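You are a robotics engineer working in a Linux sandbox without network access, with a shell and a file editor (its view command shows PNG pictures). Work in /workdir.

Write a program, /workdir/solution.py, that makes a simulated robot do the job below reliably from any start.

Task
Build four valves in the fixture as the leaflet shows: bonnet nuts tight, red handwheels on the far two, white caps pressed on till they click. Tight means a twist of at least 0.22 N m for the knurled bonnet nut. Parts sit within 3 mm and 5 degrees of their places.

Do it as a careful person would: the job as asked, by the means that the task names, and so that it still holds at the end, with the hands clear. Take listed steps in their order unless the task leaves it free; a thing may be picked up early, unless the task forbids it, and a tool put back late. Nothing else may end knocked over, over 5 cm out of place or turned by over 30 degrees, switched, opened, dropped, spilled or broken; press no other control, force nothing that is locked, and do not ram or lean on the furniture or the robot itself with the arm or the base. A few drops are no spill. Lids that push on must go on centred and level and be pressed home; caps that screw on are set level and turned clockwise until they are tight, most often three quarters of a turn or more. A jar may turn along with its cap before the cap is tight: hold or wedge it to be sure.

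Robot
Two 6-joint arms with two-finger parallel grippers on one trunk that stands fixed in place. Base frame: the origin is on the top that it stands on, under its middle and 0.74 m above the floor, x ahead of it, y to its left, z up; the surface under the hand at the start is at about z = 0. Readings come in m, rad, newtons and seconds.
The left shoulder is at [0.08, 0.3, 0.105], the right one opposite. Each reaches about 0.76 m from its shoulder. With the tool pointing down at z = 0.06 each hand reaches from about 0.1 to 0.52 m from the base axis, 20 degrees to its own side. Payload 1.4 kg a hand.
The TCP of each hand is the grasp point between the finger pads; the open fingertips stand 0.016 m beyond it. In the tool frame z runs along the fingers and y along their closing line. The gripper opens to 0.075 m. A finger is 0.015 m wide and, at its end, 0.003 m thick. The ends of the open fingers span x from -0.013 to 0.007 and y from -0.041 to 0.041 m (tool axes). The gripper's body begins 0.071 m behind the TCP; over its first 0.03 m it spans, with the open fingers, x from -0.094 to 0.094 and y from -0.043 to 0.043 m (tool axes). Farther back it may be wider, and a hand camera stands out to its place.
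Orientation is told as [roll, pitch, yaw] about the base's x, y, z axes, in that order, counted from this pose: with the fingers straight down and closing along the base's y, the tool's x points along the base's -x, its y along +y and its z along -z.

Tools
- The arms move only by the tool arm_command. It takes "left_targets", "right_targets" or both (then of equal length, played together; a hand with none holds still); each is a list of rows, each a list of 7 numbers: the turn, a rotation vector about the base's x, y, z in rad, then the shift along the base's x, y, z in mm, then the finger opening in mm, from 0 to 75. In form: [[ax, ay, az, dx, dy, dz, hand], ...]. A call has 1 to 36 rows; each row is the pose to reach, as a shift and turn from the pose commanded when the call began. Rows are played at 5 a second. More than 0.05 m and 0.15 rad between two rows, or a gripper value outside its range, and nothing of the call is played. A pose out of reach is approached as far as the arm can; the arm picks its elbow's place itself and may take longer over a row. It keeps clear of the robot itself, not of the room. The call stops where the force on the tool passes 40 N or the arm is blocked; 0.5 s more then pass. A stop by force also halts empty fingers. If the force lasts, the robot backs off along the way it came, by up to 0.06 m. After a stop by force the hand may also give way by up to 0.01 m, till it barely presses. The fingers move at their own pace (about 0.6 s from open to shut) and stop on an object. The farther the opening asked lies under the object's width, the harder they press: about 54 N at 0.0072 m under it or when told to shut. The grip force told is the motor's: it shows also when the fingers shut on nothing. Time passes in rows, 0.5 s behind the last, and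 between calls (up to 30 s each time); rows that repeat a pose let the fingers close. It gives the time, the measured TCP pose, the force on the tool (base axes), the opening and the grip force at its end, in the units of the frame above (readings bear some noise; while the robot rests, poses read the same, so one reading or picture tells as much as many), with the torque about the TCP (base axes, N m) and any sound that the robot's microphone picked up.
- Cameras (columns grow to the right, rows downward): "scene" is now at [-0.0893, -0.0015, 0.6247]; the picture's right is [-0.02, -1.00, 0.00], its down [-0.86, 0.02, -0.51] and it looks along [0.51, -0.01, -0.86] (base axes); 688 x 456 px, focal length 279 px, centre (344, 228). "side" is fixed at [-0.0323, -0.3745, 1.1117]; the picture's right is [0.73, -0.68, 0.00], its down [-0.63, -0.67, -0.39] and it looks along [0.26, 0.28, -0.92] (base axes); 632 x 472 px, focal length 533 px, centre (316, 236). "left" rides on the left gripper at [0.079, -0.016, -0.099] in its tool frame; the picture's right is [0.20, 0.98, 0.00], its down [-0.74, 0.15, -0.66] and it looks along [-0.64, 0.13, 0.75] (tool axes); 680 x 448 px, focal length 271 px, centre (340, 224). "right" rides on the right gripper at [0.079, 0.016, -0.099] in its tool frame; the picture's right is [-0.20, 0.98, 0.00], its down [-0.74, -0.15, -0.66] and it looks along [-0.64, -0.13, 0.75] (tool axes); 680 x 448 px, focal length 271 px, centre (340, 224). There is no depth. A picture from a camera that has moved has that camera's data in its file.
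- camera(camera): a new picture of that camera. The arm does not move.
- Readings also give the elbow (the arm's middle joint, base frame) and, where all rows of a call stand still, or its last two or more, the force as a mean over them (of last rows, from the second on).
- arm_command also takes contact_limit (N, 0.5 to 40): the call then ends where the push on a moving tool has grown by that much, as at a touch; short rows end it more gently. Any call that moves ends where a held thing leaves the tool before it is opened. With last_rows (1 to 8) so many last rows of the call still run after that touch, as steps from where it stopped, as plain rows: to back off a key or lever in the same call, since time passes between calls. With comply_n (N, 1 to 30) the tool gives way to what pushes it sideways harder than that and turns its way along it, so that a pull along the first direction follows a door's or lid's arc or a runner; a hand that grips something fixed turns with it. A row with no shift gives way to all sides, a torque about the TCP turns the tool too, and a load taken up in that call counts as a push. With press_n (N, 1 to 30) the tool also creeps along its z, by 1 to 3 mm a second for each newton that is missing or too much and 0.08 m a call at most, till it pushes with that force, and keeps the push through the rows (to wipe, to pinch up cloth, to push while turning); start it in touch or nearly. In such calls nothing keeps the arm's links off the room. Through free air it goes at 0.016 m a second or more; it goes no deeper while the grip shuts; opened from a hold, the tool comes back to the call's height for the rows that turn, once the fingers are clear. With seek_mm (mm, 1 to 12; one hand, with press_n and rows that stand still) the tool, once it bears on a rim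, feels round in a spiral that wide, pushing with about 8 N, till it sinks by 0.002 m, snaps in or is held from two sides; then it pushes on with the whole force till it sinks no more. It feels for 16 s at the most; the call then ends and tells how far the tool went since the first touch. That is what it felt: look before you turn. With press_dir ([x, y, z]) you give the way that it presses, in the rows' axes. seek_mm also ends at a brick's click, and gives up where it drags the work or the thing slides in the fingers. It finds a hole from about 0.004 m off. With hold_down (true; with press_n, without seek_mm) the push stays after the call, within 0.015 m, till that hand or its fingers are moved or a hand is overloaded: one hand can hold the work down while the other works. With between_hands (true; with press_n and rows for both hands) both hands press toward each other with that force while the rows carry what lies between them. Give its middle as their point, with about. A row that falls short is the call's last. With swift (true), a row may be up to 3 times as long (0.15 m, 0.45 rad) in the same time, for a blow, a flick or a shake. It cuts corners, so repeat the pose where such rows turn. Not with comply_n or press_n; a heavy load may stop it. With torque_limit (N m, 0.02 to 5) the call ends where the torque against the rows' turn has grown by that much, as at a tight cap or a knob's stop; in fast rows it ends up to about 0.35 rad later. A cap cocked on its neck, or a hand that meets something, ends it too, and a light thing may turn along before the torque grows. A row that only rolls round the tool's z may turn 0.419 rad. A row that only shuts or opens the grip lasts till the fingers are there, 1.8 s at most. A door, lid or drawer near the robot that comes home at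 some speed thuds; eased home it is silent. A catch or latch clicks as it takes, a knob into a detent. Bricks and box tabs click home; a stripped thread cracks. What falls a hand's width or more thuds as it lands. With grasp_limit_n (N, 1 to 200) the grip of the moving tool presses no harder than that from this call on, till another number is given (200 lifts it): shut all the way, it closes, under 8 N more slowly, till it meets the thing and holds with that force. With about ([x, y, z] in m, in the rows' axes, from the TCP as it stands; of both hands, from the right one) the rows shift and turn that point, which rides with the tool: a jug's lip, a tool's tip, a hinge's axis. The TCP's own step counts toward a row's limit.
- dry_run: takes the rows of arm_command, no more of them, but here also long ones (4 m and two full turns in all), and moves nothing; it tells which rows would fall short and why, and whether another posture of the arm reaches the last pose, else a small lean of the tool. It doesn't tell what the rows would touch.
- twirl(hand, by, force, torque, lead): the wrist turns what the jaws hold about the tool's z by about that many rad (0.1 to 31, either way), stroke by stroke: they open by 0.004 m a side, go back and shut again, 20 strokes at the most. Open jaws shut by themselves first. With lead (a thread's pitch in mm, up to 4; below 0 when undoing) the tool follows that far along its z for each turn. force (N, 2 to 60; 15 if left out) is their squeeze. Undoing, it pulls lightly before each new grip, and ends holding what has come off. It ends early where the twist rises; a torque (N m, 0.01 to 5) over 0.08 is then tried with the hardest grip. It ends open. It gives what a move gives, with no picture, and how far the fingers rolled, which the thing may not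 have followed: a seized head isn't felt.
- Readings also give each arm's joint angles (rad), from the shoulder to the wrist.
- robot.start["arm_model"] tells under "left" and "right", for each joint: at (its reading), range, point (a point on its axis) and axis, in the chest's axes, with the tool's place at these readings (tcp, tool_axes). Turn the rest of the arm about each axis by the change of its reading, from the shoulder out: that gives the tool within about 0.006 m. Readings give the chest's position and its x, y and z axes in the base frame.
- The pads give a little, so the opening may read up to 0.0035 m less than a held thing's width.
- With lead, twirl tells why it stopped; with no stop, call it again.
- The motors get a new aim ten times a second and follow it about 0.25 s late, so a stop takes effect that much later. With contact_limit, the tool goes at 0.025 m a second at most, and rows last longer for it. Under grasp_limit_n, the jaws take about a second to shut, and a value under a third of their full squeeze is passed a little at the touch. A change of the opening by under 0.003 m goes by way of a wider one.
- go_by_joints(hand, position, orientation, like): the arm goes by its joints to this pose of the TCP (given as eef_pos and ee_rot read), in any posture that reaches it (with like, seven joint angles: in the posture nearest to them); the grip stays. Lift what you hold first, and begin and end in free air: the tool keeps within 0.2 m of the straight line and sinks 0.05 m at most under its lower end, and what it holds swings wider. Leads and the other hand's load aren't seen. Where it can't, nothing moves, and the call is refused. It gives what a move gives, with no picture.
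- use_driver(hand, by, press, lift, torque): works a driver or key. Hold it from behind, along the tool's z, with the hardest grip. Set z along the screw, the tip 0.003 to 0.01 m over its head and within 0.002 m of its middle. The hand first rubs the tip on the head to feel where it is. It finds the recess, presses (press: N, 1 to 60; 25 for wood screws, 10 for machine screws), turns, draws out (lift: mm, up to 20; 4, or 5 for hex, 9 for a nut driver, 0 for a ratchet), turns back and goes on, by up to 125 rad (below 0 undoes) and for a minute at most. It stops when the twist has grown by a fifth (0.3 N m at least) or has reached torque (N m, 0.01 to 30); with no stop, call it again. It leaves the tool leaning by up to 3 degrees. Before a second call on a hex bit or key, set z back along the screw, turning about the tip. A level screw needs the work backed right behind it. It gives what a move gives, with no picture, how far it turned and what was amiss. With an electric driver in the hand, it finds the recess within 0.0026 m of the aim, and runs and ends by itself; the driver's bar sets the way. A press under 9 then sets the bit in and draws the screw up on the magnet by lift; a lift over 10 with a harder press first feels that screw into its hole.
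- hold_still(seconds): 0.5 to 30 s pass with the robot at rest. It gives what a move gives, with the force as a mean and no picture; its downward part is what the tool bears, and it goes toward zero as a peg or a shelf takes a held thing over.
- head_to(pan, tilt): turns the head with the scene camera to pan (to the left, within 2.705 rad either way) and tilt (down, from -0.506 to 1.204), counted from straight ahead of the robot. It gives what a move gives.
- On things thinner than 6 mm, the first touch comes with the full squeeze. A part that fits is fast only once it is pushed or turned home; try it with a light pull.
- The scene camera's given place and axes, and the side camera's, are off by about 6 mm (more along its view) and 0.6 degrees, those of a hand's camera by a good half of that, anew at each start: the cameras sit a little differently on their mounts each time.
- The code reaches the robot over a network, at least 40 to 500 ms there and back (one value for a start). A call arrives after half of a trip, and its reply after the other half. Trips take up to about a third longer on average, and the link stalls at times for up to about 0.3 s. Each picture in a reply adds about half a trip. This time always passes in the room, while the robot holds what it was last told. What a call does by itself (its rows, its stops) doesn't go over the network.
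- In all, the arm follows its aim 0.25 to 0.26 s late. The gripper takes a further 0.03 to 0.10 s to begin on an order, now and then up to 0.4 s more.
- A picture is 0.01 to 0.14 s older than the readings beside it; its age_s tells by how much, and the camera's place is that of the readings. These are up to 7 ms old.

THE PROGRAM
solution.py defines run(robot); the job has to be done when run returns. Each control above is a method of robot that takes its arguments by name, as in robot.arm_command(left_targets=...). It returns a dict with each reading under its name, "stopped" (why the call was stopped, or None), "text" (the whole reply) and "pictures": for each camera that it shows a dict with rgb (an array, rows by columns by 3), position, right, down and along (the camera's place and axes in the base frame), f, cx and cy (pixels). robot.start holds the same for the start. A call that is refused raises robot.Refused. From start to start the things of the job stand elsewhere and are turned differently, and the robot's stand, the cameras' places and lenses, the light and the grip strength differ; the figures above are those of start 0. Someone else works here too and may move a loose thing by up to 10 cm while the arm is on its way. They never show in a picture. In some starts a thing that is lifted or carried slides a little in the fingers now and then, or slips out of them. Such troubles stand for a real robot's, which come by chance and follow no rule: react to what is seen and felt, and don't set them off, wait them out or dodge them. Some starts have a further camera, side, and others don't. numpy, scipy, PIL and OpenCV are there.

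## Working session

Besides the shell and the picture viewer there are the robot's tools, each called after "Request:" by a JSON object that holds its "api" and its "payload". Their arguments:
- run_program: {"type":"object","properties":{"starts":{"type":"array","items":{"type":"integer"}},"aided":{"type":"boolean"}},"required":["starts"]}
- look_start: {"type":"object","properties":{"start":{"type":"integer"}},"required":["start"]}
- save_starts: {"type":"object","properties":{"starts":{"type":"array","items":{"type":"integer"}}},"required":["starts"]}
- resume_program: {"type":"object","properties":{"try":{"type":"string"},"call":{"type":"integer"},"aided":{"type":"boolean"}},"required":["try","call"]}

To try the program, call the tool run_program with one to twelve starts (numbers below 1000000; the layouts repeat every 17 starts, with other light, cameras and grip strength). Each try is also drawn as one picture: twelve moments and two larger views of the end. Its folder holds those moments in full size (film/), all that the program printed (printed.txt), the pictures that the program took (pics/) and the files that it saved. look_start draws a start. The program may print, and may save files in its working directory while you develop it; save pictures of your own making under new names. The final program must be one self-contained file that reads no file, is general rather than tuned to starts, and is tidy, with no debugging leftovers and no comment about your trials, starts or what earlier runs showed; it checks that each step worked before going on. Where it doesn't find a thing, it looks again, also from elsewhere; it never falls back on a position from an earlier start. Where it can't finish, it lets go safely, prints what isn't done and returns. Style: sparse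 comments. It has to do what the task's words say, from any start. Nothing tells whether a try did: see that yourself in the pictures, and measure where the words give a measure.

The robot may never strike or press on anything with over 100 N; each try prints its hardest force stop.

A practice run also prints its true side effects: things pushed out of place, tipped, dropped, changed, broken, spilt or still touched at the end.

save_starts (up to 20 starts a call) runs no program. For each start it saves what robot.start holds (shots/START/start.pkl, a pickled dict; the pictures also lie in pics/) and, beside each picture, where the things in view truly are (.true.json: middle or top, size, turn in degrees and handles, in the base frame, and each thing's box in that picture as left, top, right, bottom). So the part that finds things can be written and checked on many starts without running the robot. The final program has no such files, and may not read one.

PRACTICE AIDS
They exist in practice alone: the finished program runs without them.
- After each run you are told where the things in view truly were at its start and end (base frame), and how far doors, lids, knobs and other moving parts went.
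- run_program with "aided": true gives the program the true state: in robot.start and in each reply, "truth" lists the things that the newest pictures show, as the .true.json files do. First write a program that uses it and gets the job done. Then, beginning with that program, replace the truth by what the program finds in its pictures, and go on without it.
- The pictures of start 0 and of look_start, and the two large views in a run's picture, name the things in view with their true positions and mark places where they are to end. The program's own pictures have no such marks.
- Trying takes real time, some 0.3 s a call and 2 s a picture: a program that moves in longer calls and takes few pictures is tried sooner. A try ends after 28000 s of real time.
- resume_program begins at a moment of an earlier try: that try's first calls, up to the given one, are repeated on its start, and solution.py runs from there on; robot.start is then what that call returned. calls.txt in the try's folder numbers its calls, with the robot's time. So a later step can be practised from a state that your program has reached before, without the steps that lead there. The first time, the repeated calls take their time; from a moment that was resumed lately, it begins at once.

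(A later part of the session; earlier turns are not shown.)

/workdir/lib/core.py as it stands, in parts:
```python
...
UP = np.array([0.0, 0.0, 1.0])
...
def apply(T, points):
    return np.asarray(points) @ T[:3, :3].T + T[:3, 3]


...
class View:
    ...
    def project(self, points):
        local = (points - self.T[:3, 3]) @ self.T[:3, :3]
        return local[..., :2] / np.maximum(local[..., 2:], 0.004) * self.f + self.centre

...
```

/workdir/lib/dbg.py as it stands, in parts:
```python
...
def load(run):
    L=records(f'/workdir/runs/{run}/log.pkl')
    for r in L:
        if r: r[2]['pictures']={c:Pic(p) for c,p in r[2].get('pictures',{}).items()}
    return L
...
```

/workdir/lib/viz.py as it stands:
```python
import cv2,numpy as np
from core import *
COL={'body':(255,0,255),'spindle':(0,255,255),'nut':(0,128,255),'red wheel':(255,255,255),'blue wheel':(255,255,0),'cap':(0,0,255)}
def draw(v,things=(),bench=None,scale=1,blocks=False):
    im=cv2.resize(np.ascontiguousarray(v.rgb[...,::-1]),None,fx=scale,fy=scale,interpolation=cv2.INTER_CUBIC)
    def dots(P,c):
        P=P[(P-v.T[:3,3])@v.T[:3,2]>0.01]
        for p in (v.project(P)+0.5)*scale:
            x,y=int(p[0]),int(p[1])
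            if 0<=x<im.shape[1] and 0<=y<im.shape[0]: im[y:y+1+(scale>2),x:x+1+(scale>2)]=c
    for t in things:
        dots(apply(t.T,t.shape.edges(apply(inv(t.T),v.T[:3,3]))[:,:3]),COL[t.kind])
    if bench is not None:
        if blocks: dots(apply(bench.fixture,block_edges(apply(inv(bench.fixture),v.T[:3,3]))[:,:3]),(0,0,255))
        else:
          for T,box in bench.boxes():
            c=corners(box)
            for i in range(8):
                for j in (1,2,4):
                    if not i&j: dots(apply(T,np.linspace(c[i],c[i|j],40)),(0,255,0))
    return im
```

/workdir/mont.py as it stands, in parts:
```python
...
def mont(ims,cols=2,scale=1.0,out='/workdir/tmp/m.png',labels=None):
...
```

```bash
cd /workdir; cat src/e_survey.py src/f_plan.py src/h_main.py
```

```text
# ---------------------------------------------------------------- first look round


def blocks_in_view(arm, T):
    """For tool poses, how many of the fixture's blocks the hand's camera sees beside the fingers."""
    cameras = T @ arm.mount
    local = np.einsum("nji,nbj->nbi", cameras[:, :3, :3], apply(arm.bench.fixture, BLOCKS.mean(1)) - cameras[:, None, :3, 3])
    u, v = np.abs(local[..., 0] / local[..., 2]), local[..., 1] / local[..., 2]
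    return ((local[..., 2] > 0) & (u < 1.15) & (v > -0.76) & (v < np.minimum(u - 0.35, 0.3))).sum(1)


def head_view(robot, pan, tilt):
    robot.head_to(pan=float(pan), tilt=tilt)
    return View(robot.camera(camera="scene")["pictures"]["scene"])


def open_bench(robot, arms):
    """Swings both arms aside, high over the parts, and finds the fixture and the leaflet with the head's camera."""
    for arm in arms:
        high = np.r_[arm.q[0], arm.rest[1:]]
        arm.play(np.vstack([np.linspace(arm.q, arm.raised(arm.q, 0.15), 3)[1:], np.linspace(arm.raised(arm.q, 0.15), high, 7)[1:]]), 0.075)
        fits = [arm.fit_mount()]
        for share in (0.5, 1):
            arm.play(np.linspace(arm.q, high + share * (arm.rest - high), 8)[1:])
            if max(fit[0] for fit in fits) < 0.85:
                fits.append(arm.fit_mount())
        arm.mount = max(fits, key=lambda fit: fit[0])[1]
    for pan in (0, 0.6, -0.6):
        view = head_view(robot, pan, 0.95)
        fixture, score = find_pattern(view, np.log(view.soft.min(2) + 15), BLOCKS, 5)
        if score > 0.5:
            break
    else:
        raise Trouble("the fixture is not in sight")
    view = head_view(robot, np.arctan2(fixture[1, 3], fixture[0, 3] + 0.3), 0.85)
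    start, _ = best_shift(view, block_edges, fixture, grid(0.012, 0.002), view.free)
    bench = Bench(fit_edges(view, block_edges, start, [1e-5, 1e-5, 0.03, 0.01, 0.01, 1e-6], view.free, reaches=(1.5, 1.5))[0])
    bench.arms = arms
    for arm in arms:
        arm.bench = bench
    bench.note_leaflet(view)
    bench.note_rack(view)
    bench.note(view)
    return bench


def look_round(robot, bench):
    for pan in (-0.6, 0.6, 0):
        bench.note(head_view(robot, pan, 1.15))


def calibrate(arm):
    """Shows the fixture to the hand's camera in postures that differ as much as may be, and learns the arm's errors."""
    low, high = [-2, -0.3, -0.9, -0.5, -0.3, -1.7], [2, 0.8, 0.5, -0.1, 0.3, 1.7]
    postures = np.random.default_rng(1).uniform(low, high, (6000, 6))
    T = arm.true_poses(postures)[0]
    distance = gap((T @ arm.mount)[:, :3, 3], arm.bench.fixture[:3, 3])
    good = (T[:, 2, 3] > 0.125) & (T[:, 2, 3] < 0.21) & (T[:, 2, 2] < -0.9) & (T[:, 0, 3] > 0.12)
    good &= blocks_in_view(arm, T) >= 11
    postures = postures[good][np.argsort(distance[good])[:150]]
    postures = postures[arm.room(postures, 0.075)[0] > 0.05]
    chosen = [postures[0]]
    while len(chosen) < 10:
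        apart = np.linalg.norm((postures[:, None] - np.array(chosen)) * [2, 1, 1, 2, 2, 1], axis=2).min(1)
        chosen.append(postures[apart.argmax()])
    for q in sorted(chosen[:6], key=lambda q: -arm.outward * (q[0] + q[5])) + chosen[6:]:
        if len(arm.sightings) == 6:
            break
        arm.travel(q, 0.01)
        camera = arm.sight_fixture(arm.look(), rough=True)
        if camera is not None:
            arm.learn(camera)
    if len(arm.sightings) < 3:
        raise Trouble(f"the {arm.side} hand's camera does not find the fixture")


def sweep(arm, reach=0.0, roll=1.3):
    """Looks over one arm's side of the bench with its hand's camera."""
    for bearing in np.linspace(-1.25, 1.7, 7):
        q = arm.rest + [arm.outward * bearing - arm.rest[0], reach, -1.3 * reach, 0, 0, -arm.outward * roll]
        if arm.room([q], 0.01)[0][0] > 0.025:
            arm.travel(q, 0.01)
            arm.bench.note(arm.look())
    arm.park()


# ---------------------------------------------------------------- choosing grasps and moves

PAD = np.array([-0.002, 0, 0.008])
YAWS = turn(np.radians(np.arange(0, 360, 15))[:, None] * UP)
LEANS = turn(np.radians(np.arange(-42, 61, 6))[:, None] * [0, -1, 0])
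SEATS = {"body": 0.0256, "spindle": 0.0433, "nut": 0.063, "red wheel": 0.0832, "blue wheel": 0.0832, "cap": 0.096}
ENTRIES = {"body": 0.013, "spindle": 0.0215, "nut": 0.010, "red wheel": 0.024, "blue wheel": 0.024, "cap": 0.011}
TIP = SEATS["spindle"] + SHAPES["spindle"].top


def seat_of(bench, kind, nest):
    return bench.fixture @ pose(p=[*NESTS[nest], SEATS[kind]])


def span(thing):
    return thing.shape.width + 0.018


def grip_point(thing):
    if abs(thing.T[2, 2]) > 0.9 and thing.shape.top < 0.02:
        return thing.middle + UP * (thing.shape.grip - thing.shape.top / 2)
    point = apply(thing.T, UP * (thing.shape.grip - 0.005 * (not thing.upright)))
    return np.r_[point[:2], max(point[2], 0.013)]


def hold_costs(arm, tools, width, rise, ignore):
    """What speaks against each tool pose; infinite where it, or the way up from it, is blocked or out of reach."""
    low, high = arm.posture(tools), arm.posture(lifted(tools, rise))
    reach, costs = np.minimum(slack(low), slack(high)), np.full(len(tools), np.inf)
    good = (reach > 0.025) & (np.abs(tools[:, 2, 1]) < 0.3)
    if good.any():
        room, height = np.minimum(arm.room(low[good], width, ignore), arm.room(high[good], width, ignore))
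        cost = ((tools[good, 2, 0] + 0.19) / 0.25) ** 2 + low[good, 5] ** 2 / 8 + 0.04 / reach[good] + 0.015 / np.maximum(room, 1e-4)
        costs[good] = np.where((room > 0.002) & (height > 0), cost, np.inf)
    return costs


def grasps(arm, thing):
    """Ways to take a loose part, cheapest first: costs, and tool poses in the part's frame."""
    flat = abs(thing.T[2, 2]) > 0.9
    yaws = rot_z(heading(thing.T[:, 0 if flat else 2])) @ (YAWS if flat else YAWS[::12])
    R = (yaws[:, None] @ LEANS @ DOWN).reshape(-1, 3, 3)
    tools = poses(R, grip_point(thing) - R @ PAD)
    costs = hold_costs(arm, tools, span(thing), 0.012, [thing]) + 0.1 * (1 - R[:, :, 1] @ arm.T[:3, 1])
    order = np.argsort(costs)[:np.isfinite(costs).sum()]
    if thing.kind != "body":
        order = order[np.sort(np.unique(np.round(thing.T[:3, 2] @ R[order], 1), axis=0, return_index=True)[1])]
    return costs[order], inv(thing.T) @ tools[order]


def best_move(arm, thing, holds, target, nest=None):
    """The cheapest of the holds that brings the part to the target: cost, hold, and the part's final pose."""
    costs, grips = holds
    if not len(costs):
        return np.inf, None, None
    ends = target @ poses(YAWS[:1] if thing.kind == "body" else YAWS, (0, 0, 0))
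    tools = (ends @ grips[:, None]).reshape(-1, 4, 4)
    if nest is None:
        total = hold_costs(arm, tools, span(thing), 0.012, [thing])
    else:
        total = 2 * hold_costs(arm, tools, span(thing) - 0.006, ENTRIES[thing.kind] + 0.005, [thing] + arm.bench.built[nest])
        total[np.abs(tools[:, 2, 0] + 0.2) > 0.27] = np.inf
    total += np.repeat(costs, len(ends))
    k = total.argmin()
    return total[k], grips[k // len(ends)], ends[k % len(ends)]


def resting_places(arm, thing, nest):
    """Free poses on the table, with their costs, from which the arm nearest to the nest takes a part on easily."""
    bench, goal = arm.bench, seat_of(arm.bench, thing.kind, nest)
    taker = min(BASES.values(), key=lambda base: gap(base, goal[:3, 3]))
    spots = grid(0.3, 0.02) + [0.3, 0, 0.01]
    spots = spots[np.abs(spots[:, 0] - 0.3) < 0.19]
    room = bench.distance(spots, [thing]) - thing.shape.radius
    costs = sum(((gap(spots, base) - 0.3) / 0.12) ** 2 for base in (taker, BASES[arm.side])) + 0.08 / np.maximum(room, 1e-4)
    costs[(room < 0.015) | (gap(spots, taker) > 0.46)] = np.inf
    for _ in range(5):
        spot, cost = spots[costs.argmin()], costs.min()
        costs[gap(spots, spot) < 0.05] = np.inf
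        easiest = heading(spot - taker) - heading(goal[:3, 3] - taker) + heading(goal[:, 0])
        turns = [(abs(yaw), rot_z(easiest + yaw)) for yaw in (np.arange(-3, 4) * 0.8 if thing.kind == "body" else [0])]
        if not thing.upright:
            side = rot_y(np.pi / 2) if thing.T[2, 2] < -0.9 else rot_z(-heading(thing.T[:, 2])) @ thing.T[:3, :3]
            turns += [(30, rot_z(heading(spot - taker) + yaw) @ side) for yaw in (1.9, -1.9)]
        if np.isfinite(cost):
            yield from ((cost + extra, thing.shape.resting(R, spot)) for extra, R in turns)


def plan_with(arm, thing, holds, nests):
    """Moves (cost, hold, final pose, nest): into each nest that the arm can serve, else to a better place on the table."""
    moves = [(*best_move(arm, thing, holds, seat_of(arm.bench, thing.kind, nest), nest), nest) for nest in nests]
    return sorted((move for move in moves if np.isfinite(move[0])), key=lambda move: move[0]) or relay(arm, thing, holds, nests[0])


def relay(arm, thing, holds, nest):
    moves = []
    for extra, target in resting_places(arm, thing, nest) if len(holds[0]) else ():
        cost, grip, end = best_move(arm, thing, holds, target)
        if np.isfinite(cost):
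            moves.append((20 + cost + extra + 10 * gap(BASES[arm.side], arm.bench.fixture[:3, 3]), grip, end, None))
    return sorted(moves, key=lambda move: move[0])[:1]


def choose(bench, kind, nests):
    """The arm and the part to go for next: one that goes straight into few nests comes first."""
    things = sorted((thing for thing in bench.loose if thing.kind == kind), key=lambda thing: thing.failures - thing.merit)
    options = []
    for thing in things[:len(nests) + 1]:
        plans = [(plan_with(arm, thing, grasps(arm, thing), nests), arm) for arm in bench.arms]
        served = {move[3] for moves, _ in plans for move in moves} - {None}
        doubt = 15 * thing.failures + 40 * (things.index(thing) >= len(nests))
        options += [(moves[0][0] + 3 * len(served) + doubt + arm.parked(), arm, thing) for moves, arm in plans if moves]
    return min(options, key=lambda option: option[0])[1:] if options else (None, None)


# ---------------------------------------------------------------- the job

STEPS = [(0, "body", range(4)), (1, "spindle", range(4)), (2, "nut", range(4)), (3, "red wheel", (0, 1)),
         (3, "blue wheel", (2, 3)), (4, "cap", range(4))]


def seated(arm, nest, height=None):
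    """Looks whether the top part of a nest sits in its place."""
    thing = arm.bench.built[nest][-1]
    for rise in (0.05, 0.02):
        arm.rise(rise)
        T, share = fit_mounted(arm, arm.look_at_fixture(), thing.kind, nest, (0.0007, 0.003), height)
        if share > 0.45 and abs(T[2, 3] - (height or SEATS[thing.kind])) < 0.003:
            thing.T = T
            return True
    return False


def mount(arm, end, nest):
    arm.clicked = False
    insert(arm, end, nest)
    if arm.held.kind == "cap":
        press_home(arm)
    thing = release(arm)
    thing.T, thing.fast = seat_of(arm.bench, thing.kind, nest), thing.kind != "nut"
    arm.bench.built[nest].append(thing)
    if not seated(arm, nest):
        dbg("NOT SEATED")  # DEV


def fetch(arm, thing, nests):
    cost, grip, end, nest = approach(arm, thing, nests)
    dbg("plan", cost, nest, end[:3, 3] * 1000, "lean", -grip[2, 0])  # DEV
    pick(arm, thing, grip)
    if nest is None:
        set_down(arm, end)
    else:
        mount(arm, end, nest)


def recover(arm):
    """Lifts the hand clear after a trouble, puts down what it holds and looks at the place again."""
    place = arm.T[:3, 3]
    arm.play([arm.q], None if arm.held else arm.width + 0.012 * (arm.opening < 0.005))
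    arm.rise(max(0.13 - place[2], 0.01))
    if arm.held:
        thing = Thing(arm.held.kind, arm.T @ arm.held.T)
        moves = relay(arm, thing, (np.zeros(1), inv(arm.held.T)[None]), 0)
        if not moves:
            raise Trouble(f"no place to put the {thing.kind} down")
        set_down(arm, moves[0][2])
    else:
        look_near(arm, place)


def search(bench, attempt):
    """Looks for parts with the head, then with each hand, from other places at each attempt."""
    for arm in bench.arms:
        arm.park()
    if attempt % 2 == 0:
        look_round(bench.arms[0].robot, bench)
    else:
        for arm in bench.arms:
            sweep(arm, *[(0.0, -1.3), (0.6, 1.3), (0.6, -1.3), (0.0, 0.0)][attempt // 2 % 4])


def do_step(bench, level, kind, nests):
    searches = 0
    for _ in range(40):
        checkpoint(bench)  # DEV
        empty = [nest for nest in nests if len(bench.built[nest]) == level and all(thing.fast for thing in bench.built[nest])]
        slack_nuts = [nest for nest in nests if len(bench.built[nest]) == level + 1 and not bench.built[nest][-1].fast]
        for arm in bench.arms:
            arm.drift = np.eye(4)
        thing = None
        try:
            if slack_nuts:
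                arm = max(bench.arms, key=lambda arm: len(stroke_turns(arm, slack_nuts[0])) - 5 * arm.parked())
                dbg("SCREW", arm.side, slack_nuts[0])  # DEV
                take_turn(arm)
                screw_down(arm, slack_nuts[0])
                if not seated(arm, slack_nuts[0], TIGHT_NUT):
                    dbg("NOT SEATED")  # DEV
            elif empty:
                arm, thing = choose(bench, kind, empty)
                if thing:
                    dbg("GO", arm.side, kind, thing.middle * 1000)  # DEV
                    take_turn(arm)
                    fetch(arm, thing, empty)
                elif searches < 6:
                    dbg("SEARCH", kind, [t.middle.round(3) for t in bench.loose if t.kind == kind])  # DEV
                    searches += 1
                    search(bench, searches - 1)
                else:
                    return
            else:
                return
        except Trouble as trouble:
            dbg("TROUBLE", trouble)  # DEV
            print(f"{kind}: {trouble}; trying again")
            if thing:
                thing.failures += 1
            for arm in bench.arms:
                if not arm.parked():
                    recover(arm)


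def run(robot, bench=None):
    if bench is None:
        arms = [Arm(robot, side) for side in BASES]
        bench = open_bench(robot, arms)
        look_round(robot, bench)
        for arm in arms:
            calibrate(arm)
            sweep(arm)
    for step in STEPS:
        do_step(bench, *step)
    for arm in bench.arms:
        arm.park()
    print([len(stack) for stack in bench.built])
```

```bash
cd /workdir; cat src/g_job.py; cat lib/dbg.py; cat solution.py
```

```text
# ---------------------------------------------------------------- handling parts

HOVER, PITCH, TIGHT_NUT, TWIST = 0.095, 0.0015, 0.0567, 0.4


def take_turn(arm):
    for other in arm.bench.arms:
        if other is not arm:
            other.park()


def tool_on(thing, grip):
    R = thing.T[:3, :3] @ grip[:3, :3]
    return pose(R, grip_point(thing) - R @ PAD)


def refit(view, thing, T, spread, free, frame=np.eye(4)):
    """Fits a part's edges near a pose, with the spread of turns and shifts given in the frame's axes."""
    camera, view.T = view.T, inv(frame) @ view.T
    T = inv(frame) @ T
    axes = np.diag(spread[3:])[np.argsort(spread[3:])[1:]]
    start, _ = best_shift(view, thing.shape.edges, T, grid(2, min(1, 0.0005 / max(spread[3:])), axes), free)
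    T, share, count = fit_edges(view, thing.shape.edges, T, spread, free, start, apply(T, UP * thing.shape.grip), (3, 2, 1.5, 1.5))
    view.T = camera
    return frame @ T, share * min(1, count / 20)


def look_near(arm, place):
    """Looks at a place from high up and from two sides."""
    base = BASES[arm.side]
    reach = np.clip(4 * (gap(place, base) - 0.28), 0, 0.8)
    for roll in (1.3, -1.3):
        q = arm.rest + [heading(place - base) - arm.rest[0], reach, -1.3 * reach, 0, 0, roll]
        q[0] = np.clip(q[0] * arm.outward, -1.3, 2) * arm.outward
        if arm.room([q], arm.width)[0][0] > 0.025:
            arm.travel(q)
            arm.bench.note(arm.look())


def approach(arm, thing, nests):
    """Brings the open hand over a loose part until its camera confirms it; gives the move planned for it."""
    for looks in range(4):
        moves = plan_with(arm, thing, grasps(arm, thing), nests)
        if not moves:
            raise Trouble(f"no grasp on the {thing.kind}")
        hover = arm.raised(arm.posture(tool_on(thing, moves[0][1])), HOVER)
        if looks and np.abs((hover - arm.q) * [5, 5, 5, 3, 3, 1]).max() < 0.8:
            return moves[0]
        arm.travel(hover, span(thing))
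        kind, place, view = thing.kind, thing.middle, arm.look()
        seen = arm.bench.note(view, place)
        dbg("hover", kind, thing in seen, thing.kind, place * 1000, (thing.middle - place) * 1000, thing.merit, tilt_of(thing.T))  # DEV
        snap(view, seen, "hover")  # DEV
        if thing not in seen:
            thing.merit -= 0.3
            look_near(arm, place)
        if thing not in seen or thing.kind != kind:
            break
    raise Trouble("the part is not where it was seen")


def pick(arm, thing, grip):
    R = tool_on(thing, grip)[:3, :3]
    arm.travel(arm.raised(arm.posture(tool_on(thing, grip)), HOVER))
    arm.line(lifted(tool_on(thing, grip), 0.012), 0.015)
    view = arm.look()
    T, share = refit(view, thing, thing.T, [0.005, 0.005, 0.05, 0.003, 0.003, 0.0015], view.free)
    dbg("close look", (T - thing.T)[:3, 3] * 1000, T[2, 3] * 1000, share)  # DEV
    snap(view, [Thing(thing.kind, T)], "close")  # DEV
    if share < 0.3:
        raise Trouble(f"the {thing.kind} is not between the fingers")
    thing.T = T
    tool = pose(R, grip_point(thing) - R @ PAD)
    arm.line(pose(p=tool[:3, 3] - arm.T[:3, 3]) @ arm.aimed())
    arm.settle(tool, 0.0015, PAD, 3)
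    arm.grip(0)
    dbg("grip", arm.width * 1000, (arm.T - tool)[:3, 3] * 1000, arm.q)  # DEV
    if not -0.0055 < arm.width - thing.shape.width < 0.003:
        raise Trouble(f"the fingers did not close on the {thing.kind}")
    view = arm.look()
    centred = pose(p=-arm.T[:3, 1] * apply(inv(arm.T), grip_point(thing))[1]) @ thing.T
    T, share = refit(view, thing, centred, [0.01, 0.01, 0.04, 0.0015, 0.0015, 0.0007], view.free)
    dbg("held", (T - centred)[:3, 3] * 1000, T[2, 3] * 1000, tilt_of(T), share)  # DEV
    snap(view, [Thing(thing.kind, T)], "held")  # DEV
    arm.bench.loose.remove(thing)
    thing.T, arm.held = inv(arm.T) @ T, thing
    arm.rise(0.03)


def check_hold(arm, view):
    """Follows the held part if it has slid in the fingers."""
    thing, T = arm.held, arm.T @ arm.held.T
    best = refit(view, thing, T, [0.005, 0.01, 0.01, 0.0005, 0.0004, 0.0005], view.free, arm.T)
    firm = best[1]
    for swing in (0, -0.12, 0.12, -0.25, 0.25) if firm < 0.7 else ():
        guess = moved(T, np.r_[swing * arm.T[:3, 1], 0, 0, 0], apply(arm.T, PAD))
        fit = refit(view, thing, guess, [0.01, 0.06, 0.03, 0.003, 0.0004, 0.004], view.free, arm.T)
        if fit[1] > max(best[1], firm + 0.12):
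            best = fit
    dbg("hold", firm, best[1], (inv(arm.T) @ best[0] - thing.T)[:3, 3] * 1000, turn_of((inv(arm.T) @ best[0] @ inv(thing.T))[:3, :3]))  # DEV
    snap(view, [Thing(thing.kind, best[0])] + arm.bench.mounted(), "hold")  # DEV
    thing.T = inv(arm.T) @ best[0]
    return best[1]


def holding(arm, end):
    """The tool pose that gives the held part this pose."""
    return end @ inv(arm.held.T)


def release(arm):
    thing, arm.held = arm.held, None
    thing.T = arm.T @ thing.T
    arm.play([arm.q], thing.shape.width + 0.012)
    return thing


def set_down(arm, end):
    thing = arm.held
    tool = holding(arm, end)
    arm.travel(arm.raised(arm.posture(tool), tool[2, 3] + 0.03))
    check_hold(arm, arm.look())
    tool = holding(arm, end)
    arm.line(lifted(tool, 0.006))
    sink(arm, tool[2, 3] - 0.006, 0.004)
    arm.bench.loose.append(release(arm))
    thing.T, thing.eye = thing.shape.resting(end[:3, :3], thing.middle), thing.middle + UP
    arm.rise(0.045)


def sink(arm, level, push):
    """Lowers the tool to a level, or until it stands still with the command leading it by the push."""
    lag = np.clip(arm.T[2, 3] - arm.aimed()[2, 3], -0.012, 0.002)
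    for _ in range(12):
        height = arm.T[2, 3]
        arm.line(lifted(arm.aimed(), height - lag - push - arm.aimed()[2, 3]), 0.004)
        dbg("sink", (arm.T[2, 3] - level) * 1000, (arm.T - arm.aimed())[:3, 3] * 1000, arm.reply[arm.side + "_ft_force"])  # DEV
        if not level < arm.T[2, 3] < height - 0.0012:
            return


def fit_mounted(arm, view, kind, nest, play, height=None):
    """The pose of a part in a nest, with the share of its edges that fit; play is its spread sideways and up."""
    seat = lifted(seat_of(arm.bench, kind, nest), (height or SEATS[kind]) - SEATS[kind])
    before = [thing for stack in arm.bench.built for thing in stack
              if gap(thing.middle, view.T[:3, 3]) < gap(seat[:3, 3], view.T[:3, 3]) - 0.02]
    hulls = [hull for thing in before for hull in thing.hulls()]
    free = view.without(hulls + [apply(arm.T, hull) for hull in (arm.held.hulls() if arm.held else [])], 2)

    def edges(eye):
        rows = SHAPES[kind].edges(eye)
        for thing in arm.bench.built[nest]:
            if thing.kind != kind:
                T = inv(thing.T) @ seat
                rows = rows[~thing.shape.hides(apply(T, rows[:, :3]), apply(T, eye))]
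        return rows

    spread = np.array([0.005, 0.005, 0.02, play[0], play[0], play[1]])
    start, _ = best_shift(view, edges, seat, grid(1.5, 0.5, np.diag(spread[3:])), free)
    T, share, count = fit_edges(view, edges, seat, spread, free, start, reaches=(3, 2, 1.5, 1.5))
    dbg("mounted", kind, nest, (T - seat)[:3, 3] * 1000, tilt_of(T), share, count)  # DEV
    snap(view, [Thing(kind, T)], "mounted")  # DEV
    return T, share * min(1, count / 20)


def align(arm, tool, foot, tolerance):
    """Nudges the held part's foot to where the tool pose has it; the height matters less."""
    for _ in range(4):
        miss = apply(tool, foot) - apply(arm.T, foot)
        if np.linalg.norm(miss * [1, 1, 0.2]) < tolerance:
            return
        arm.follow([pose(p=0.85 * miss) @ arm.aimed()])


def insert(arm, end, nest):
    """Lowers the held part into or onto its seat. Where it meets a rim instead, it tries the likeliest place left."""
    thing, entry = arm.held, ENTRIES[arm.held.kind]
    over = max(entry, TIP - SEATS["nut"] if thing.kind == "nut" else 0)
    low = arm.posture(lifted(holding(arm, end), entry))
    if slack(low) < 0:
        raise Trouble("the seat is out of reach with this hold")
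    arm.travel(arm.raised(low, holding(arm, end)[2, 3] + over + 0.014, 0))
    view = arm.look_at_fixture()
    if check_hold(arm, view) < 0.25:
        raise Trouble(f"the {thing.kind} has turned in the fingers")
    if thing.kind != "body":
        guide, share = fit_mounted(arm, view, "body" if thing.kind == "spindle" else "spindle", nest, (0.001, 0.0002))
        end = pose(end[:3, :3], [*apply(guide, UP * 0.04)[:2], end[2, 3]]) if share > 0.4 else end
    if over > entry:
        high = arm.true_poses([arm.raised(arm.posture(holding(arm, end)), holding(arm, end)[2, 3] + over - 0.008, 0)])[0][0]
        arm.line(high)
        align(arm, high, thing.T[:3, 3], 0.0015)
    tool, foot = holding(arm, end), thing.T[:3, 3]
    arm.line(pose(p=(arm.aimed() - arm.T)[:3, 3] * [1, 1, 0]) @ lifted(tool, entry + 0.004), 0.006)
    offsets = grid(0.005, 0.00025)
    chance = (1 + (gap(offsets, (0, 0)) / 0.0015) ** 2) ** -2
    for k in range(20):
        aim = offsets[cv2.GaussianBlur(chance.reshape(41, 41), (0, 0), 2).argmax()]
        align(arm, pose(p=aim) @ lifted(tool, entry + 0.003), foot, 0.0007)
        dbg("aligned", k, aim * 1000, (apply(arm.T, foot) - end[:3, 3]) * 1000)  # DEV
        above = arm.aimed()
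        sink(arm, tool[2, 3] - 0.008, 0.008)
        place = apply(arm.T, foot) - end[:3, 3]
        dbg("sunk", place * 1000)  # DEV
        if place[2] < 0.005:
            return
        chance *= 1 - 0.9 * np.exp(-(gap(offsets, place) / 0.001) ** 4)
        arm.line(lifted(above, 0.001), 0.005)
    raise Trouble(f"the {thing.kind} does not go into its seat")


def press_home(arm):
    """Pushes the held cap down, harder each time, until it clicks."""
    for push in (0.014, 0.022, 0.032, 0.045):
        if not arm.clicked:
            arm.line(lifted(arm.aimed(), arm.T[2, 3] - push - arm.aimed()[2, 3]), 0.003)
            dbg("press", push, arm.T[2, 3] * 1000, arm.clicked)  # DEV
    if not arm.clicked:
        raise Trouble("the cap does not click")


def stroke_turns(arm, nest):
    """Tool orientations of the longest clockwise stroke about a nest's axis."""
    centre, best = seat_of(arm.bench, "nut", nest)[:3, 3] + UP * 0.006, []
    yaws = turn((heading(centre - BASES[arm.side]) - np.arange(-16, 17) * 0.14)[:, None] * UP)
    for lean in (0.1, 0.05, 0.15, 0, 0.2, 0.25, 0.3, 0.35, 0.4, 0.45, 0.5):
        R = yaws @ rot_y(-lean) @ DOWN
        good = np.isfinite(hold_costs(arm, poses(R, centre - R @ PAD), 0.05, 0.008, arm.bench.built[nest]))
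        for run in np.split(np.arange(len(R)), np.flatnonzero(~good)):
            best = R[run[1:]] if len(run) - 1 > 1.1 * len(best) else best
    return best


def twist(arm):
    return arm.reply[arm.side + "_torque"][2]


def regrip(arm, stroke, index, lags):
    """Swings the open fingers round a nut to one pose of the stroke and shuts them there."""
    here = (stroke[:, :3, 1] @ arm.T[:3, 1]).argmax()
    way = np.linspace(here, index, abs(here - index) + 1).astype(int)
    arm.follow(pose(p=-np.mean(lags, 0)) @ stroke[way], 0.05)
    lags.append((arm.T - arm.aimed())[:3, 3])
    arm.settle(stroke[index], 0.0013, PAD, 2)
    arm.grip(0)
    if abs(arm.width - SHAPES["nut"].width) > 0.004:
        raise Trouble("the fingers did not close on the nut")


def tighten(arm, centre, idle):
    """Turns the gripped nut on slowly; tells whether the twist, less that of free turning, reached its mark."""
    start = lifted(arm.aimed(), -0.008)
    for angle in np.arange(1, 11) * 0.05:
        arm.follow([moved(start, np.r_[0, 0, -angle, 0, 0, 0], centre)] * 2)
        dbg("tighten", angle, twist(arm), idle, (apply(arm.T, PAD) - centre) * 1000, arm.q[5])  # DEV
        if twist(arm) - idle > TWIST:
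            return True
    return False


def screw_down(arm, nest):
    """Turns a nut stroke by stroke until the twist rises, then takes a fresh grip and tightens it."""
    nut, R = arm.bench.built[nest][-1], stroke_turns(arm, nest)
    if len(R) < 6:
        raise Trouble("no room to turn the nut")
    centre, middle = nut.T[:3, 3] + UP * 0.0095, len(R) // 2 - 2
    start = pose(R[middle], centre - R[middle] @ PAD)
    arm.travel(arm.raised(arm.posture(start), TIP + 0.02, 0), 0.05)
    arm.look_at_fixture()
    arm.line(start)
    lags, idle, turned, free = [(arm.T - arm.aimed())[:3, 3]], [], 0.0, True
    while not nut.fast:
        if turned > 60:
            raise Trouble("the nut does not get tight")
        stroke = poses(R, centre - R @ PAD)
        regrip(arm, stroke, 0 if free else middle, lags)
        start = arm.T
        if free:
            free = arm.follow(pose(p=-np.mean(lags, 0) - UP * 0.005) @ stroke, torque_limit=0.15)
            idle += [twist(arm)] * free
        else:
            nut.fast, free = tighten(arm, centre, np.median(idle or [0.2])), True
        angle = (heading(start[:, 1]) - heading(arm.T[:, 1]) + 0.5) % (2 * np.pi) - 0.5
        nut.T[2, 3] = max(TIGHT_NUT, nut.T[2, 3] - angle * PITCH / 2 / np.pi)
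        turned, centre = turned + max(angle, 1), nut.T[:3, 3] + UP * 0.0095
        dbg("stroke", len(R), turned, free, arm.width * 1000, (apply(arm.T, PAD) - centre) * 1000, twist(arm))  # DEV
        arm.play([arm.q], 0.05)
import pickle,time,sys,os,traceback
import numpy as np, cv2
np.set_printoptions(precision=3,suppress=True,linewidth=170)
S={'log':None}
def fmt(a):
    if isinstance(a,(float,np.floating)): return f'{a:.2f}'
    if isinstance(a,(list,tuple)) and a and isinstance(a[0],float): a=np.array(a)
    if isinstance(a,np.ndarray): return '['+' '.join(f'{x:.2f}' if abs(a).max()<3.2 else f'{x:.1f}' for x in a.ravel())+']'
    return str(a)
def dbg(*a):
    line=' '.join(fmt(x) for x in a)
    if S['log'] is None:
        if S.get('echo'): print(line)
        return
    with open('trace.txt','a') as f: f.write(f"{S['log'].n} {line}\n")
def snap(view,things,tag):
    if S['log'] is None: return
    with open('snaps.pkl','ab') as f: pickle.dump((S['log'].n,tag,view.T,[(t.kind,t.T) for t in things]),f)
def checkpoint(bench):
    if S['log'] is None: return
    with open('states.pkl','ab') as f: pickle.dump((S['log'].n,pickle.dumps(bench)),f)
class Log:
    def __init__(s,robot,n=0):
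        s._r=robot; s.start=robot.start; s.Refused=robot.Refused; s.n=n; S['log']=s
        s._f=open('log.pkl','wb')
        for k in range(n): pickle.dump(None,s._f)
        pickle.dump(('start',{},robot.start),s._f)
    def __getattr__(s,name):
        if name.startswith('__'): raise AttributeError(name)
        def call(**kw):
            s.n+=1
            o=getattr(s._r,name)(**kw)
            extra=[l for l in o['text'].split('\n') if not l.startswith(('left_','right_','chest','head','clock','stops so','left joints','right joints','taken'))]
            if extra: dbg('   >>',name,extra)
            pickle.dump((name,kw,{**o,'pictures':{c:{**p,'rgb':cv2.imencode('.png',np.ascontiguousarray(p['rgb']))[1]} for c,p in o.get('pictures',{}).items()}}),s._f); s._f.flush()
            return o
        return call
    def __reduce__(s): return (type(None),())
def records(path):
    out=[]
    with open(path,'rb') as f:
        while True:
            try: out.append(pickle.load(f))
            except (EOFError,pickle.UnpicklingError): return out
class Pic(dict):
    def __getitem__(s,k):
        v=dict.__getitem__(s,k)
        return cv2.imdecode(v,1) if k=='rgb' and v.ndim<3 else v
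def load(run):
    L=records(f'/workdir/runs/{run}/log.pkl')
    for r in L:
        if r: r[2]['pictures']={c:Pic(p) for c,p in r[2].get('pictures',{}).items()}
    return L
def state(run,n,robot=None):
    b=pickle.loads([s for k,s in records(f'/workdir/runs/{run}/states.pkl') if k<=n][-1])
    for a in b.arms: a.robot=robot
    return b
class Done(Exception): pass
class Replay:
    class Refused(Exception): pass
    def __init__(s,L,n=0): s.L=L; s.n=n; s.start=next(r for r in L if r)[2]
    def __getattr__(s,name):
        if name.startswith('__'): raise AttributeError(name)
        def call(**kw):
            s.n+=1
            if s.n>=len(s.L) or s.L[s.n][0]!=name: raise Done(f'{s.n} {name}')
            return s.L[s.n][2]
        return call
    def __reduce__(s): return (type(None),())
def guarded(f):
    def run(robot):
        try: f(robot)
        except Exception as e:
            dbg(traceback.format_exc()); print('EXC',repr(e))
    return run
def truth_near(reply,p,r=0.035):
    return [(t['name'].split()[-1],t['centre'][:2],t['foot_top_z'],t['yaw'],t['tilt']) for t in reply.get('truth') or [] if np.hypot(t['centre'][0]-p[0],t['centre'][1]-p[1])<r]
import os; os.environ['OPENBLAS_NUM_THREADS']='1'
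import sys; sys.path.insert(0,'/workdir/lib')
from dbg import *
import core
@guarded
def run(robot):
    core.run(Log(robot))
```

View /workdir/start0/pics/000_scene.png

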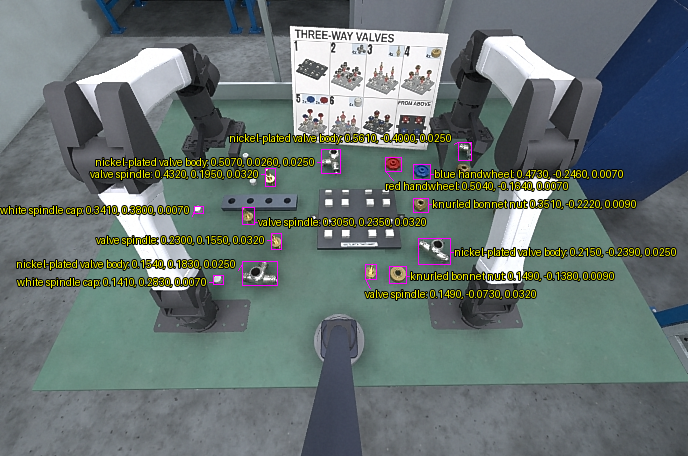

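```bash
cd /workdir; ls runs tmp | head -150; cat snaps.py; cat tmp/holddata.py tmp/h1.py tmp/h2.py tmp/b5.py
```

```text
runs:
002_start0
003_start0
004_start0
004_start12
004_start3
004_start5
005_start0
006_start0
006_start1
006_start10
006_start13
006_start16
006_start3
006_start6
006_start8
007_start0
007_start6
008_start6
009_start6
010_start6
011_start6
012_start6
013_start1
013_start2
013_start4
013_start5

tmp:
H_007_start6.pkl
H_013_start1.pkl
H_013_start2.pkl
H_013_start4.pkl
H_013_start5.pkl
a.png
b.png
b1.py
b2.py
b3.py
b4.py
b5.py
bodies.pkl
bodies2.pkl
bodydata.py
c.png
c1.py
c2.py
c3.py
cal.pkl
f1.py
f2.py
fing.pkl
g1.py
g2.py
g3.py
h1.py
h2.py
holddata.py
k.py
k2.py
l1.py
m.png
m0.png
m1.png
moves.py
p1.py
p2.py
s1.py
stub_full.py
sv0.pkl
sv0.png
sv1.pkl
sv1.png
sv10.pkl
sv10.png
sv13.pkl
sv13.png
sv16.pkl
sv16.png
sv3.pkl
sv3.png
sv6.pkl
sv6.png
sv8.pkl
sv8.png
t1.py
t2.py
t3.py
t4.py
t5.py
# snaps.py run cols scale crop(all|x0,y0,x1,y1) n|a-b|tag ... -> tmp/m.png with model overlays
import sys; sys.path[:0]=['/workdir/lib','/workdir']
from dbg import *
from viz import *
from mont import mont
run,cols,scale,crop=sys.argv[1:5]; scale=float(scale)
L=load(run); R=records(f'/workdir/runs/{run}/snaps.pkl'); ims=[];lab=[]
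tags=[a for a in sys.argv[5:] if not a[0].isdigit()]; idx=[]
for a in sys.argv[5:]:
    if a[0].isdigit(): x=a.split('-'); idx+=range(int(x[0]),int(x[-1])+1)
for n,tag,T,things in R:
    if (not idx or n in idx) and (not tags or tag in tags):
        v=View(list(L[n][2]['pictures'].values())[0]); v.T=T
        im=draw(v,[Thing(k,P) for k,P in things],scale=scale)
        if crop!='all':
            x0,y0,x1,y1=(int(int(c)*scale) for c in crop.split(',')); im=im[y0:y1,x0:x1]
        ims.append(im); lab.append(f'{n} {tag}')
mont(ims,int(cols),1,labels=lab)
import sys; sys.path[:0]=['/workdir/lib','/workdir']
from dbg import *
from core import *
for run in sys.argv[1:]:
    out=[]
    L=load(run); R=records(f'/workdir/runs/{run}/snaps.pkl'); b=state(run,80)
    for n,tag,T,things in R:
        if things and tag in('close','held','hold','mounted'):
            side,p=list(L[n][2]['pictures'].items())[0]
            out.append(dict(run=run,n=n,tag=tag,T=T,kind=things[0][0],P=things[0][1],others=things[1:],side=side,pic=Pic(p),width=L[n-1][2].get(side+'_gripper_width'),truth=L[n][2].get('truth'),fixture=b.fixture,mount=[a.mount for a in b.arms if a.side==side][0]))
    pickle.dump(out,open(f'/workdir/tmp/H_{run}.pkl','wb')); print(len(out))
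import sys; sys.path[:0]=['/workdir/lib','/workdir']
from dbg import *
from core import *
for run in sys.argv[1:]:
    D=pickle.load(open(f'tmp/H_{run}.pkl','rb'))
    ms=[d for d in D if d['tag']=='mounted' and d['kind']=='spindle']
    def tr(d,off=0):
        c=[t for t in d['truth'] if d['kind'].split()[-1] in t['name'].split()[-1] and np.linalg.norm(np.array(t['centre'])+off-apply(d['P'],SHAPES[d['kind']].middle))<0.03]
        return c and c[0]
    off=np.median([d['P'][:3,3]-tr(d)['centre'] for d in ms if tr(d)],0)*[1,1,0] if ms else np.zeros(3)
    ref=None
    for d in D:
        t=tr(d,off)
        if d['tag'] in('held','hold'):
            rel=apply(d['mount']@inv(d['T']),t['centre']+off)*1000 if t else None
            if d['tag']=='held': ref=rel,d['width']
            elif rel is not None and ref[0] is not None and d['n']<720: print(run[-2:],d['n'],d['kind'],(rel-ref[0]).round(1),'tilt',t['tilt'],'w',round((d['width']-ref[1])*1000,1),end=' | ')
    print()
L=load('013_start4'); print(L[106][1]); print(L[106][2]['text']); print(truth_near(L[105][2],(0.167,0.244)),truth_near(L[114][2],(0.167,0.244)))
import sys; sys.path[:0]=['/workdir/lib','/workdir']
from dbg import *
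from viz import *
from mont import mont
run=sys.argv[1]; a,b=map(int,sys.argv[2:4])
D=[d for d in pickle.load(open(f'tmp/H_{run}.pkl','rb')) if d['tag'] in('held','hold') and (a<=d['n']<=b or (len(sys.argv)>4 and int(sys.argv[4])<=d['n']<=int(sys.argv[5])))]
ims=[];lab=[]
for d in D:
    v=View(d['pic']); v.T=np.eye(4)
    if d['tag']=='held': P=inv(d['T'])@d['P']
    ims.append(draw(v,[Thing(d['kind'],P)],scale=1.6)[150:390,430:665]); lab.append(f"{d['n']} {d['tag']}")
mont(ims,8,1,labels=lab)
import sys; sys.path[:0]=['/workdir/lib','/workdir','/workdir/tmp']
from dbg import *
from viz import *
import core
D=[d for d in pickle.load(open('tmp/bodies.pkl','rb')) if d['tag']!='mounted']
cyl=[(1, 10.55, -24, 24), (1, 11.5, -38.1, -24), (1, 11.5, 24, 38.1), (0, 10.55, -22.5, 0), (0, 11.5, -36.8, -22.5),(2, 13.9, 0, 37.4), (2, 12.8, 37.4, 38.6),(2,6,-12.4,0)]
variants={'A':Shape(cyl,[(1, 6.7, -38.1, 0), (1, 6.7, 38.1, 0), (0, 6.7, -36.8, 0), (2, 10.2, 38.6, -1), (2, 12.8, 38.6, 0)],34,28),
'B':Shape(cyl,[(1, 6.7, -38.1, 0), (1, 6.7, 38.1, 0), (0, 6.7, -36.8, 0), (2, 10.2, 38.6, -1),(2, 10.2, 38.6, -1)],34,28),
'C':Shape(cyl,[(1, 6.6, -38.1, 1), (1, 6.6, 38.1, -1), (0, 6.6, -36.8, 1), (2, 10.2, 38.6, -1),(2, 10.2, 38.6, -1)],34,28)}
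def true_pose(d):
    t=min([t for t in d['truth'] if 'body' in t['name']],key=lambda t:gap(t['centre'],d['P'][:3,3]))
    R=rot_z(np.radians(t['yaw']+90)); return pose(R,np.array(t['centre'])+R@[0.0108,0,-0.0131]),t['tilt']
for d in D:
    if not d['truth']: continue
    v=View(d['pic']); v.T=d['mount']; v.free=v.without(hand_hulls(d['width']),2); v.T=d['T']
    G,tilt=true_pose(d)
    err=lambda T:'%5.1f %5.1f %5.1f|%5.1f %3.1f'%(*((apply(T,UP*.03)-apply(G,UP*.03))*1000),np.degrees(turn_of(T[:3,:3]@G[:3,:3].T)[2]),np.degrees(tilt_of(T)))
    line=f"{d['run'][-2:]} {d['n']:3d} {d['tag']:5s} t{tilt} old {err(d['P'])}"
    for name,sh in variants.items():
        th=Thing('body',d['P']); th.shape=sh
        P=pose(rot_z(heading(d['P'][:,0])),d['P'][:3,3]+UP*0.001)
        fits=[refit(v,th,P@pose(rot_z(a)),[0.005,0.005,0.05,0.003,0.003,0.0015],v.free) for a in (0,-0.08,0.08,-0.16,0.16)]
        T,s=max(fits,key=lambda f:f[1])
        line+=f"  {name} {err(T)} {s:.2f}"
    print(line)
```

```bash
cd /workdir; cat lib/viz.py mont.py; grep -n "GO .* cap" runs/013_start*/trace.txt | head -60
```

```text
import cv2,numpy as np
from core import *
COL={'body':(255,0,255),'spindle':(0,255,255),'nut':(0,128,255),'red wheel':(255,255,255),'blue wheel':(255,255,0),'cap':(0,0,255)}
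def draw(v,things=(),bench=None,scale=1,blocks=False):
    im=cv2.resize(np.ascontiguousarray(v.rgb[...,::-1]),None,fx=scale,fy=scale,interpolation=cv2.INTER_CUBIC)
    def dots(P,c):
        P=P[(P-v.T[:3,3])@v.T[:3,2]>0.01]
        for p in (v.project(P)+0.5)*scale:
            x,y=int(p[0]),int(p[1])
            if 0<=x<im.shape[1] and 0<=y<im.shape[0]: im[y:y+1+(scale>2),x:x+1+(scale>2)]=c
    for t in things:
        dots(apply(t.T,t.shape.edges(apply(inv(t.T),v.T[:3,3]))[:,:3]),COL[t.kind])
    if bench is not None:
        if blocks: dots(apply(bench.fixture,block_edges(apply(inv(bench.fixture),v.T[:3,3]))[:,:3]),(0,0,255))
        else:
          for T,box in bench.boxes():
            c=corners(box)
            for i in range(8):
                for j in (1,2,4):
                    if not i&j: dots(apply(T,np.linspace(c[i],c[i|j],40)),(0,255,0))
    return im
import sys,cv2,numpy as np
def mont(ims,cols=2,scale=1.0,out='/workdir/tmp/m.png',labels=None):
    ims=[cv2.imread(i) if isinstance(i,str) else i for i in ims]
    h=max(i.shape[0] for i in ims);w=max(i.shape[1] for i in ims)
    rows=(len(ims)+cols-1)//cols
    m=np.zeros((rows*h,cols*w,3),np.uint8)
    for k,i in enumerate(ims):
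        m[k//cols*h:k//cols*h+i.shape[0],k%cols*w:k%cols*w+i.shape[1]]=i if i.ndim==3 else i[...,None]
    if scale!=1: m=cv2.resize(m,None,fx=scale,fy=scale,interpolation=cv2.INTER_AREA if scale<1 else cv2.INTER_CUBIC)
    if labels:
        for k,l in enumerate(labels): cv2.putText(m,str(l),(int(k%cols*w*scale)+3,int(k//cols*h*scale)+13),0,0.45,(0,255,255),1)
    cv2.imwrite(out,m)
if __name__=='__main__':
    mont(sys.argv[3:],int(sys.argv[1]),float(sys.argv[2]),labels=[a.split('/')[-1] for a in sys.argv[3:]])
runs/013_start2/trace.txt:382:655 GO right cap [164.9 224.1 7.4]
runs/013_start2/trace.txt:402:677 GO right cap [285.7 202.7 8.8]
runs/013_start2/trace.txt:420:698 GO left cap [486.8 216.4 7.6]
runs/013_start2/trace.txt:446:732 GO left cap [404.4 131.7 7.6]
runs/013_start2/trace.txt:449:744 GO left cap [119.1 -1.5 7.2]
runs/013_start2/trace.txt:474:778 GO left cap [402.6 131.0 7.3]
runs/013_start2/trace.txt:477:790 GO left cap [118.7 -1.8 7.2]
runs/013_start2/trace.txt:500:819 GO left cap [403.0 131.6 7.3]
runs/013_start2/trace.txt:503:831 GO left cap [120.2 -0.7 7.2]
runs/013_start2/trace.txt:527:862 GO left cap [403.2 131.3 7.6]
runs/013_start2/trace.txt:530:874 GO left cap [120.0 -0.9 7.2]
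runs/013_start2/trace.txt:555:907 GO left cap [403.2 131.5 7.2]
runs/013_start2/trace.txt:558:919 GO left cap [120.3 -0.1 7.2]
runs/013_start2/trace.txt:583:952 GO left cap [403.4 132.3 7.6]
runs/013_start2/trace.txt:586:964 GO left cap [120.4 -0.6 7.2]
runs/013_start2/trace.txt:609:994 GO left cap [402.2 130.4 7.4]
runs/013_start2/trace.txt:612:1006 GO left cap [120.4 -0.1 7.2]
runs/013_start2/trace.txt:628:1029 GO left cap [403.3 131.4 7.4]
runs/013_start2/trace.txt:641:1049 GO left cap [120.8 80.4 7.2]
runs/013_start2/trace.txt:663:1078 GO left cap [120.3 1.0 7.2]
runs/013_start2/trace.txt:688:1112 GO left cap [120.9 80.4 7.2]
runs/013_start2/trace.txt:712:1146 GO left cap [119.8 1.1 7.2]
runs/013_start2/trace.txt:734:1175 GO left cap [120.3 80.7 7.2]
runs/013_start2/trace.txt:806:1276 GO left cap [124.7 2.4 7.5]
runs/013_start2/trace.txt:878:1378 GO left cap [124.8 80.1 7.2]
runs/013_start2/trace.txt:904:1411 GO left cap [124.6 -1.9 7.2]
runs/013_start2/trace.txt:907:1419 GO right cap [8.4 -109.9 8.3]
runs/013_start2/trace.txt:917:1437 GO right cap [119.1 -79.7 8.4]
runs/013_start2/trace.txt:922:1446 GO right cap [118.6 -79.6 6.6]
runs/013_start2/trace.txt:939:1471 GO right cap [119.1 -79.5 7.2]
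runs/013_start2/trace.txt:950:1490 GO right cap [118.8 -81.1 7.2]
runs/013_start2/trace.txt:964:1511 GO right cap [119.1 -80.5 7.2]
runs/013_start2/trace.txt:989:1544 GO right cap [121.2 -79.8 7.2]
runs/013_start2/trace.txt:1012:1576 GO right cap [120.4 -79.4 7.2]
runs/013_start2/trace.txt:1022:1593 GO right cap [119.9 -79.1 8.4]
runs/013_start2/trace.txt:1040:1621 GO right cap [119.4 -79.1 7.2]
runs/013_start2/trace.txt:1053:1642 GO right cap [120.4 -79.8 7.2]
runs/013_start2/trace.txt:1066:1663 GO right cap [120.5 -80.4 7.2]
runs/013_start2/trace.txt:1076:1680 GO right cap [121.3 85.0 7.5]
runs/013_start2/trace.txt:1089:1701 GO right cap [124.6 -1.9 7.2]
runs/013_start4/trace.txt:827:1354 GO left cap [493.4 412.8 8.1]
runs/013_start4/trace.txt:849:1377 GO left cap [282.7 427.9 7.5]
runs/013_start4/trace.txt:870:1400 GO left cap [293.9 481.2 8.6]
runs/013_start4/trace.txt:884:1421 GO left cap [160.1 436.6 8.5]
runs/013_start4/trace.txt:899:1444 GO left cap [321.3 39.1 7.2]
runs/013_start4/trace.txt:921:1472 GO left cap [240.3 58.5 7.2]
runs/013_start5/trace.txt:530:1108 GO left cap [538.6 239.9 7.4]
runs/013_start5/trace.txt:535:1125 GO left cap [448.1 122.7 7.4]
runs/013_start5/trace.txt:555:1147 GO left cap [532.0 242.3 6.1]
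runs/013_start5/trace.txt:572:1169 GO left cap [488.7 75.4 7.4]
runs/013_start5/trace.txt:585:1190 GO left cap [140.1 19.8 7.2]
runs/013_start5/trace.txt:597:1210 GO left cap [552.4 239.9 10.0]
runs/013_start5/trace.txt:600:1222 GO left cap [139.9 19.8 7.2]
runs/013_start5/trace.txt:615:1245 GO left cap [552.4 239.9 10.0]
runs/013_start5/trace.txt:618:1257 GO left cap [140.4 20.0 7.2]
runs/013_start5/trace.txt:631:1278 GO left cap [140.1 20.7 7.2]
runs/013_start5/trace.txt:645:1299 GO left cap [552.4 239.9 10.0]
runs/013_start5/trace.txt:648:1311 GO left cap [141.7 20.6 7.2]
runs/013_start5/trace.txt:660:1331 GO left cap [552.4 239.9 10.0]
runs/013_start5/trace.txt:663:1343 GO left cap [141.0 21.0 7.2]
```

```bash
cd /workdir; cat > tmp/h3.py <<'E'
import sys; sys.path[:0]=['/workdir/lib','/workdir']
from dbg import *
from viz import *
from mont import mont
ims=[];lab=[]
for run,a,b in (('013_start2',655,760),('013_start4',1354,1440),('013_start5',1125,1180)):
    D=[d for d in pickle.load(open(f'tmp/H_{run}.pkl','rb')) if d['tag'] in('close','held','hold') and d['kind']=='cap' and a<=d['n']<=b]
    for d in D[:12]:
        v=View(d['pic']); v.T=d['T']
        c=v.project(apply(d['P'],UP*0.007)).astype(int)
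        ims.append(cv2.resize(v.rgb[c[1]-32:c[1]+32,c[0]-32:c[0]+32,::-1],None,fx=3.5,fy=3.5,interpolation=cv2.INTER_CUBIC)); lab.append(f"{run[-1]} {d['n']} {d['tag']}")
mont(ims,6,1,labels=lab)
E
python3 tmp/h3.py
```

```text
(no output)
```

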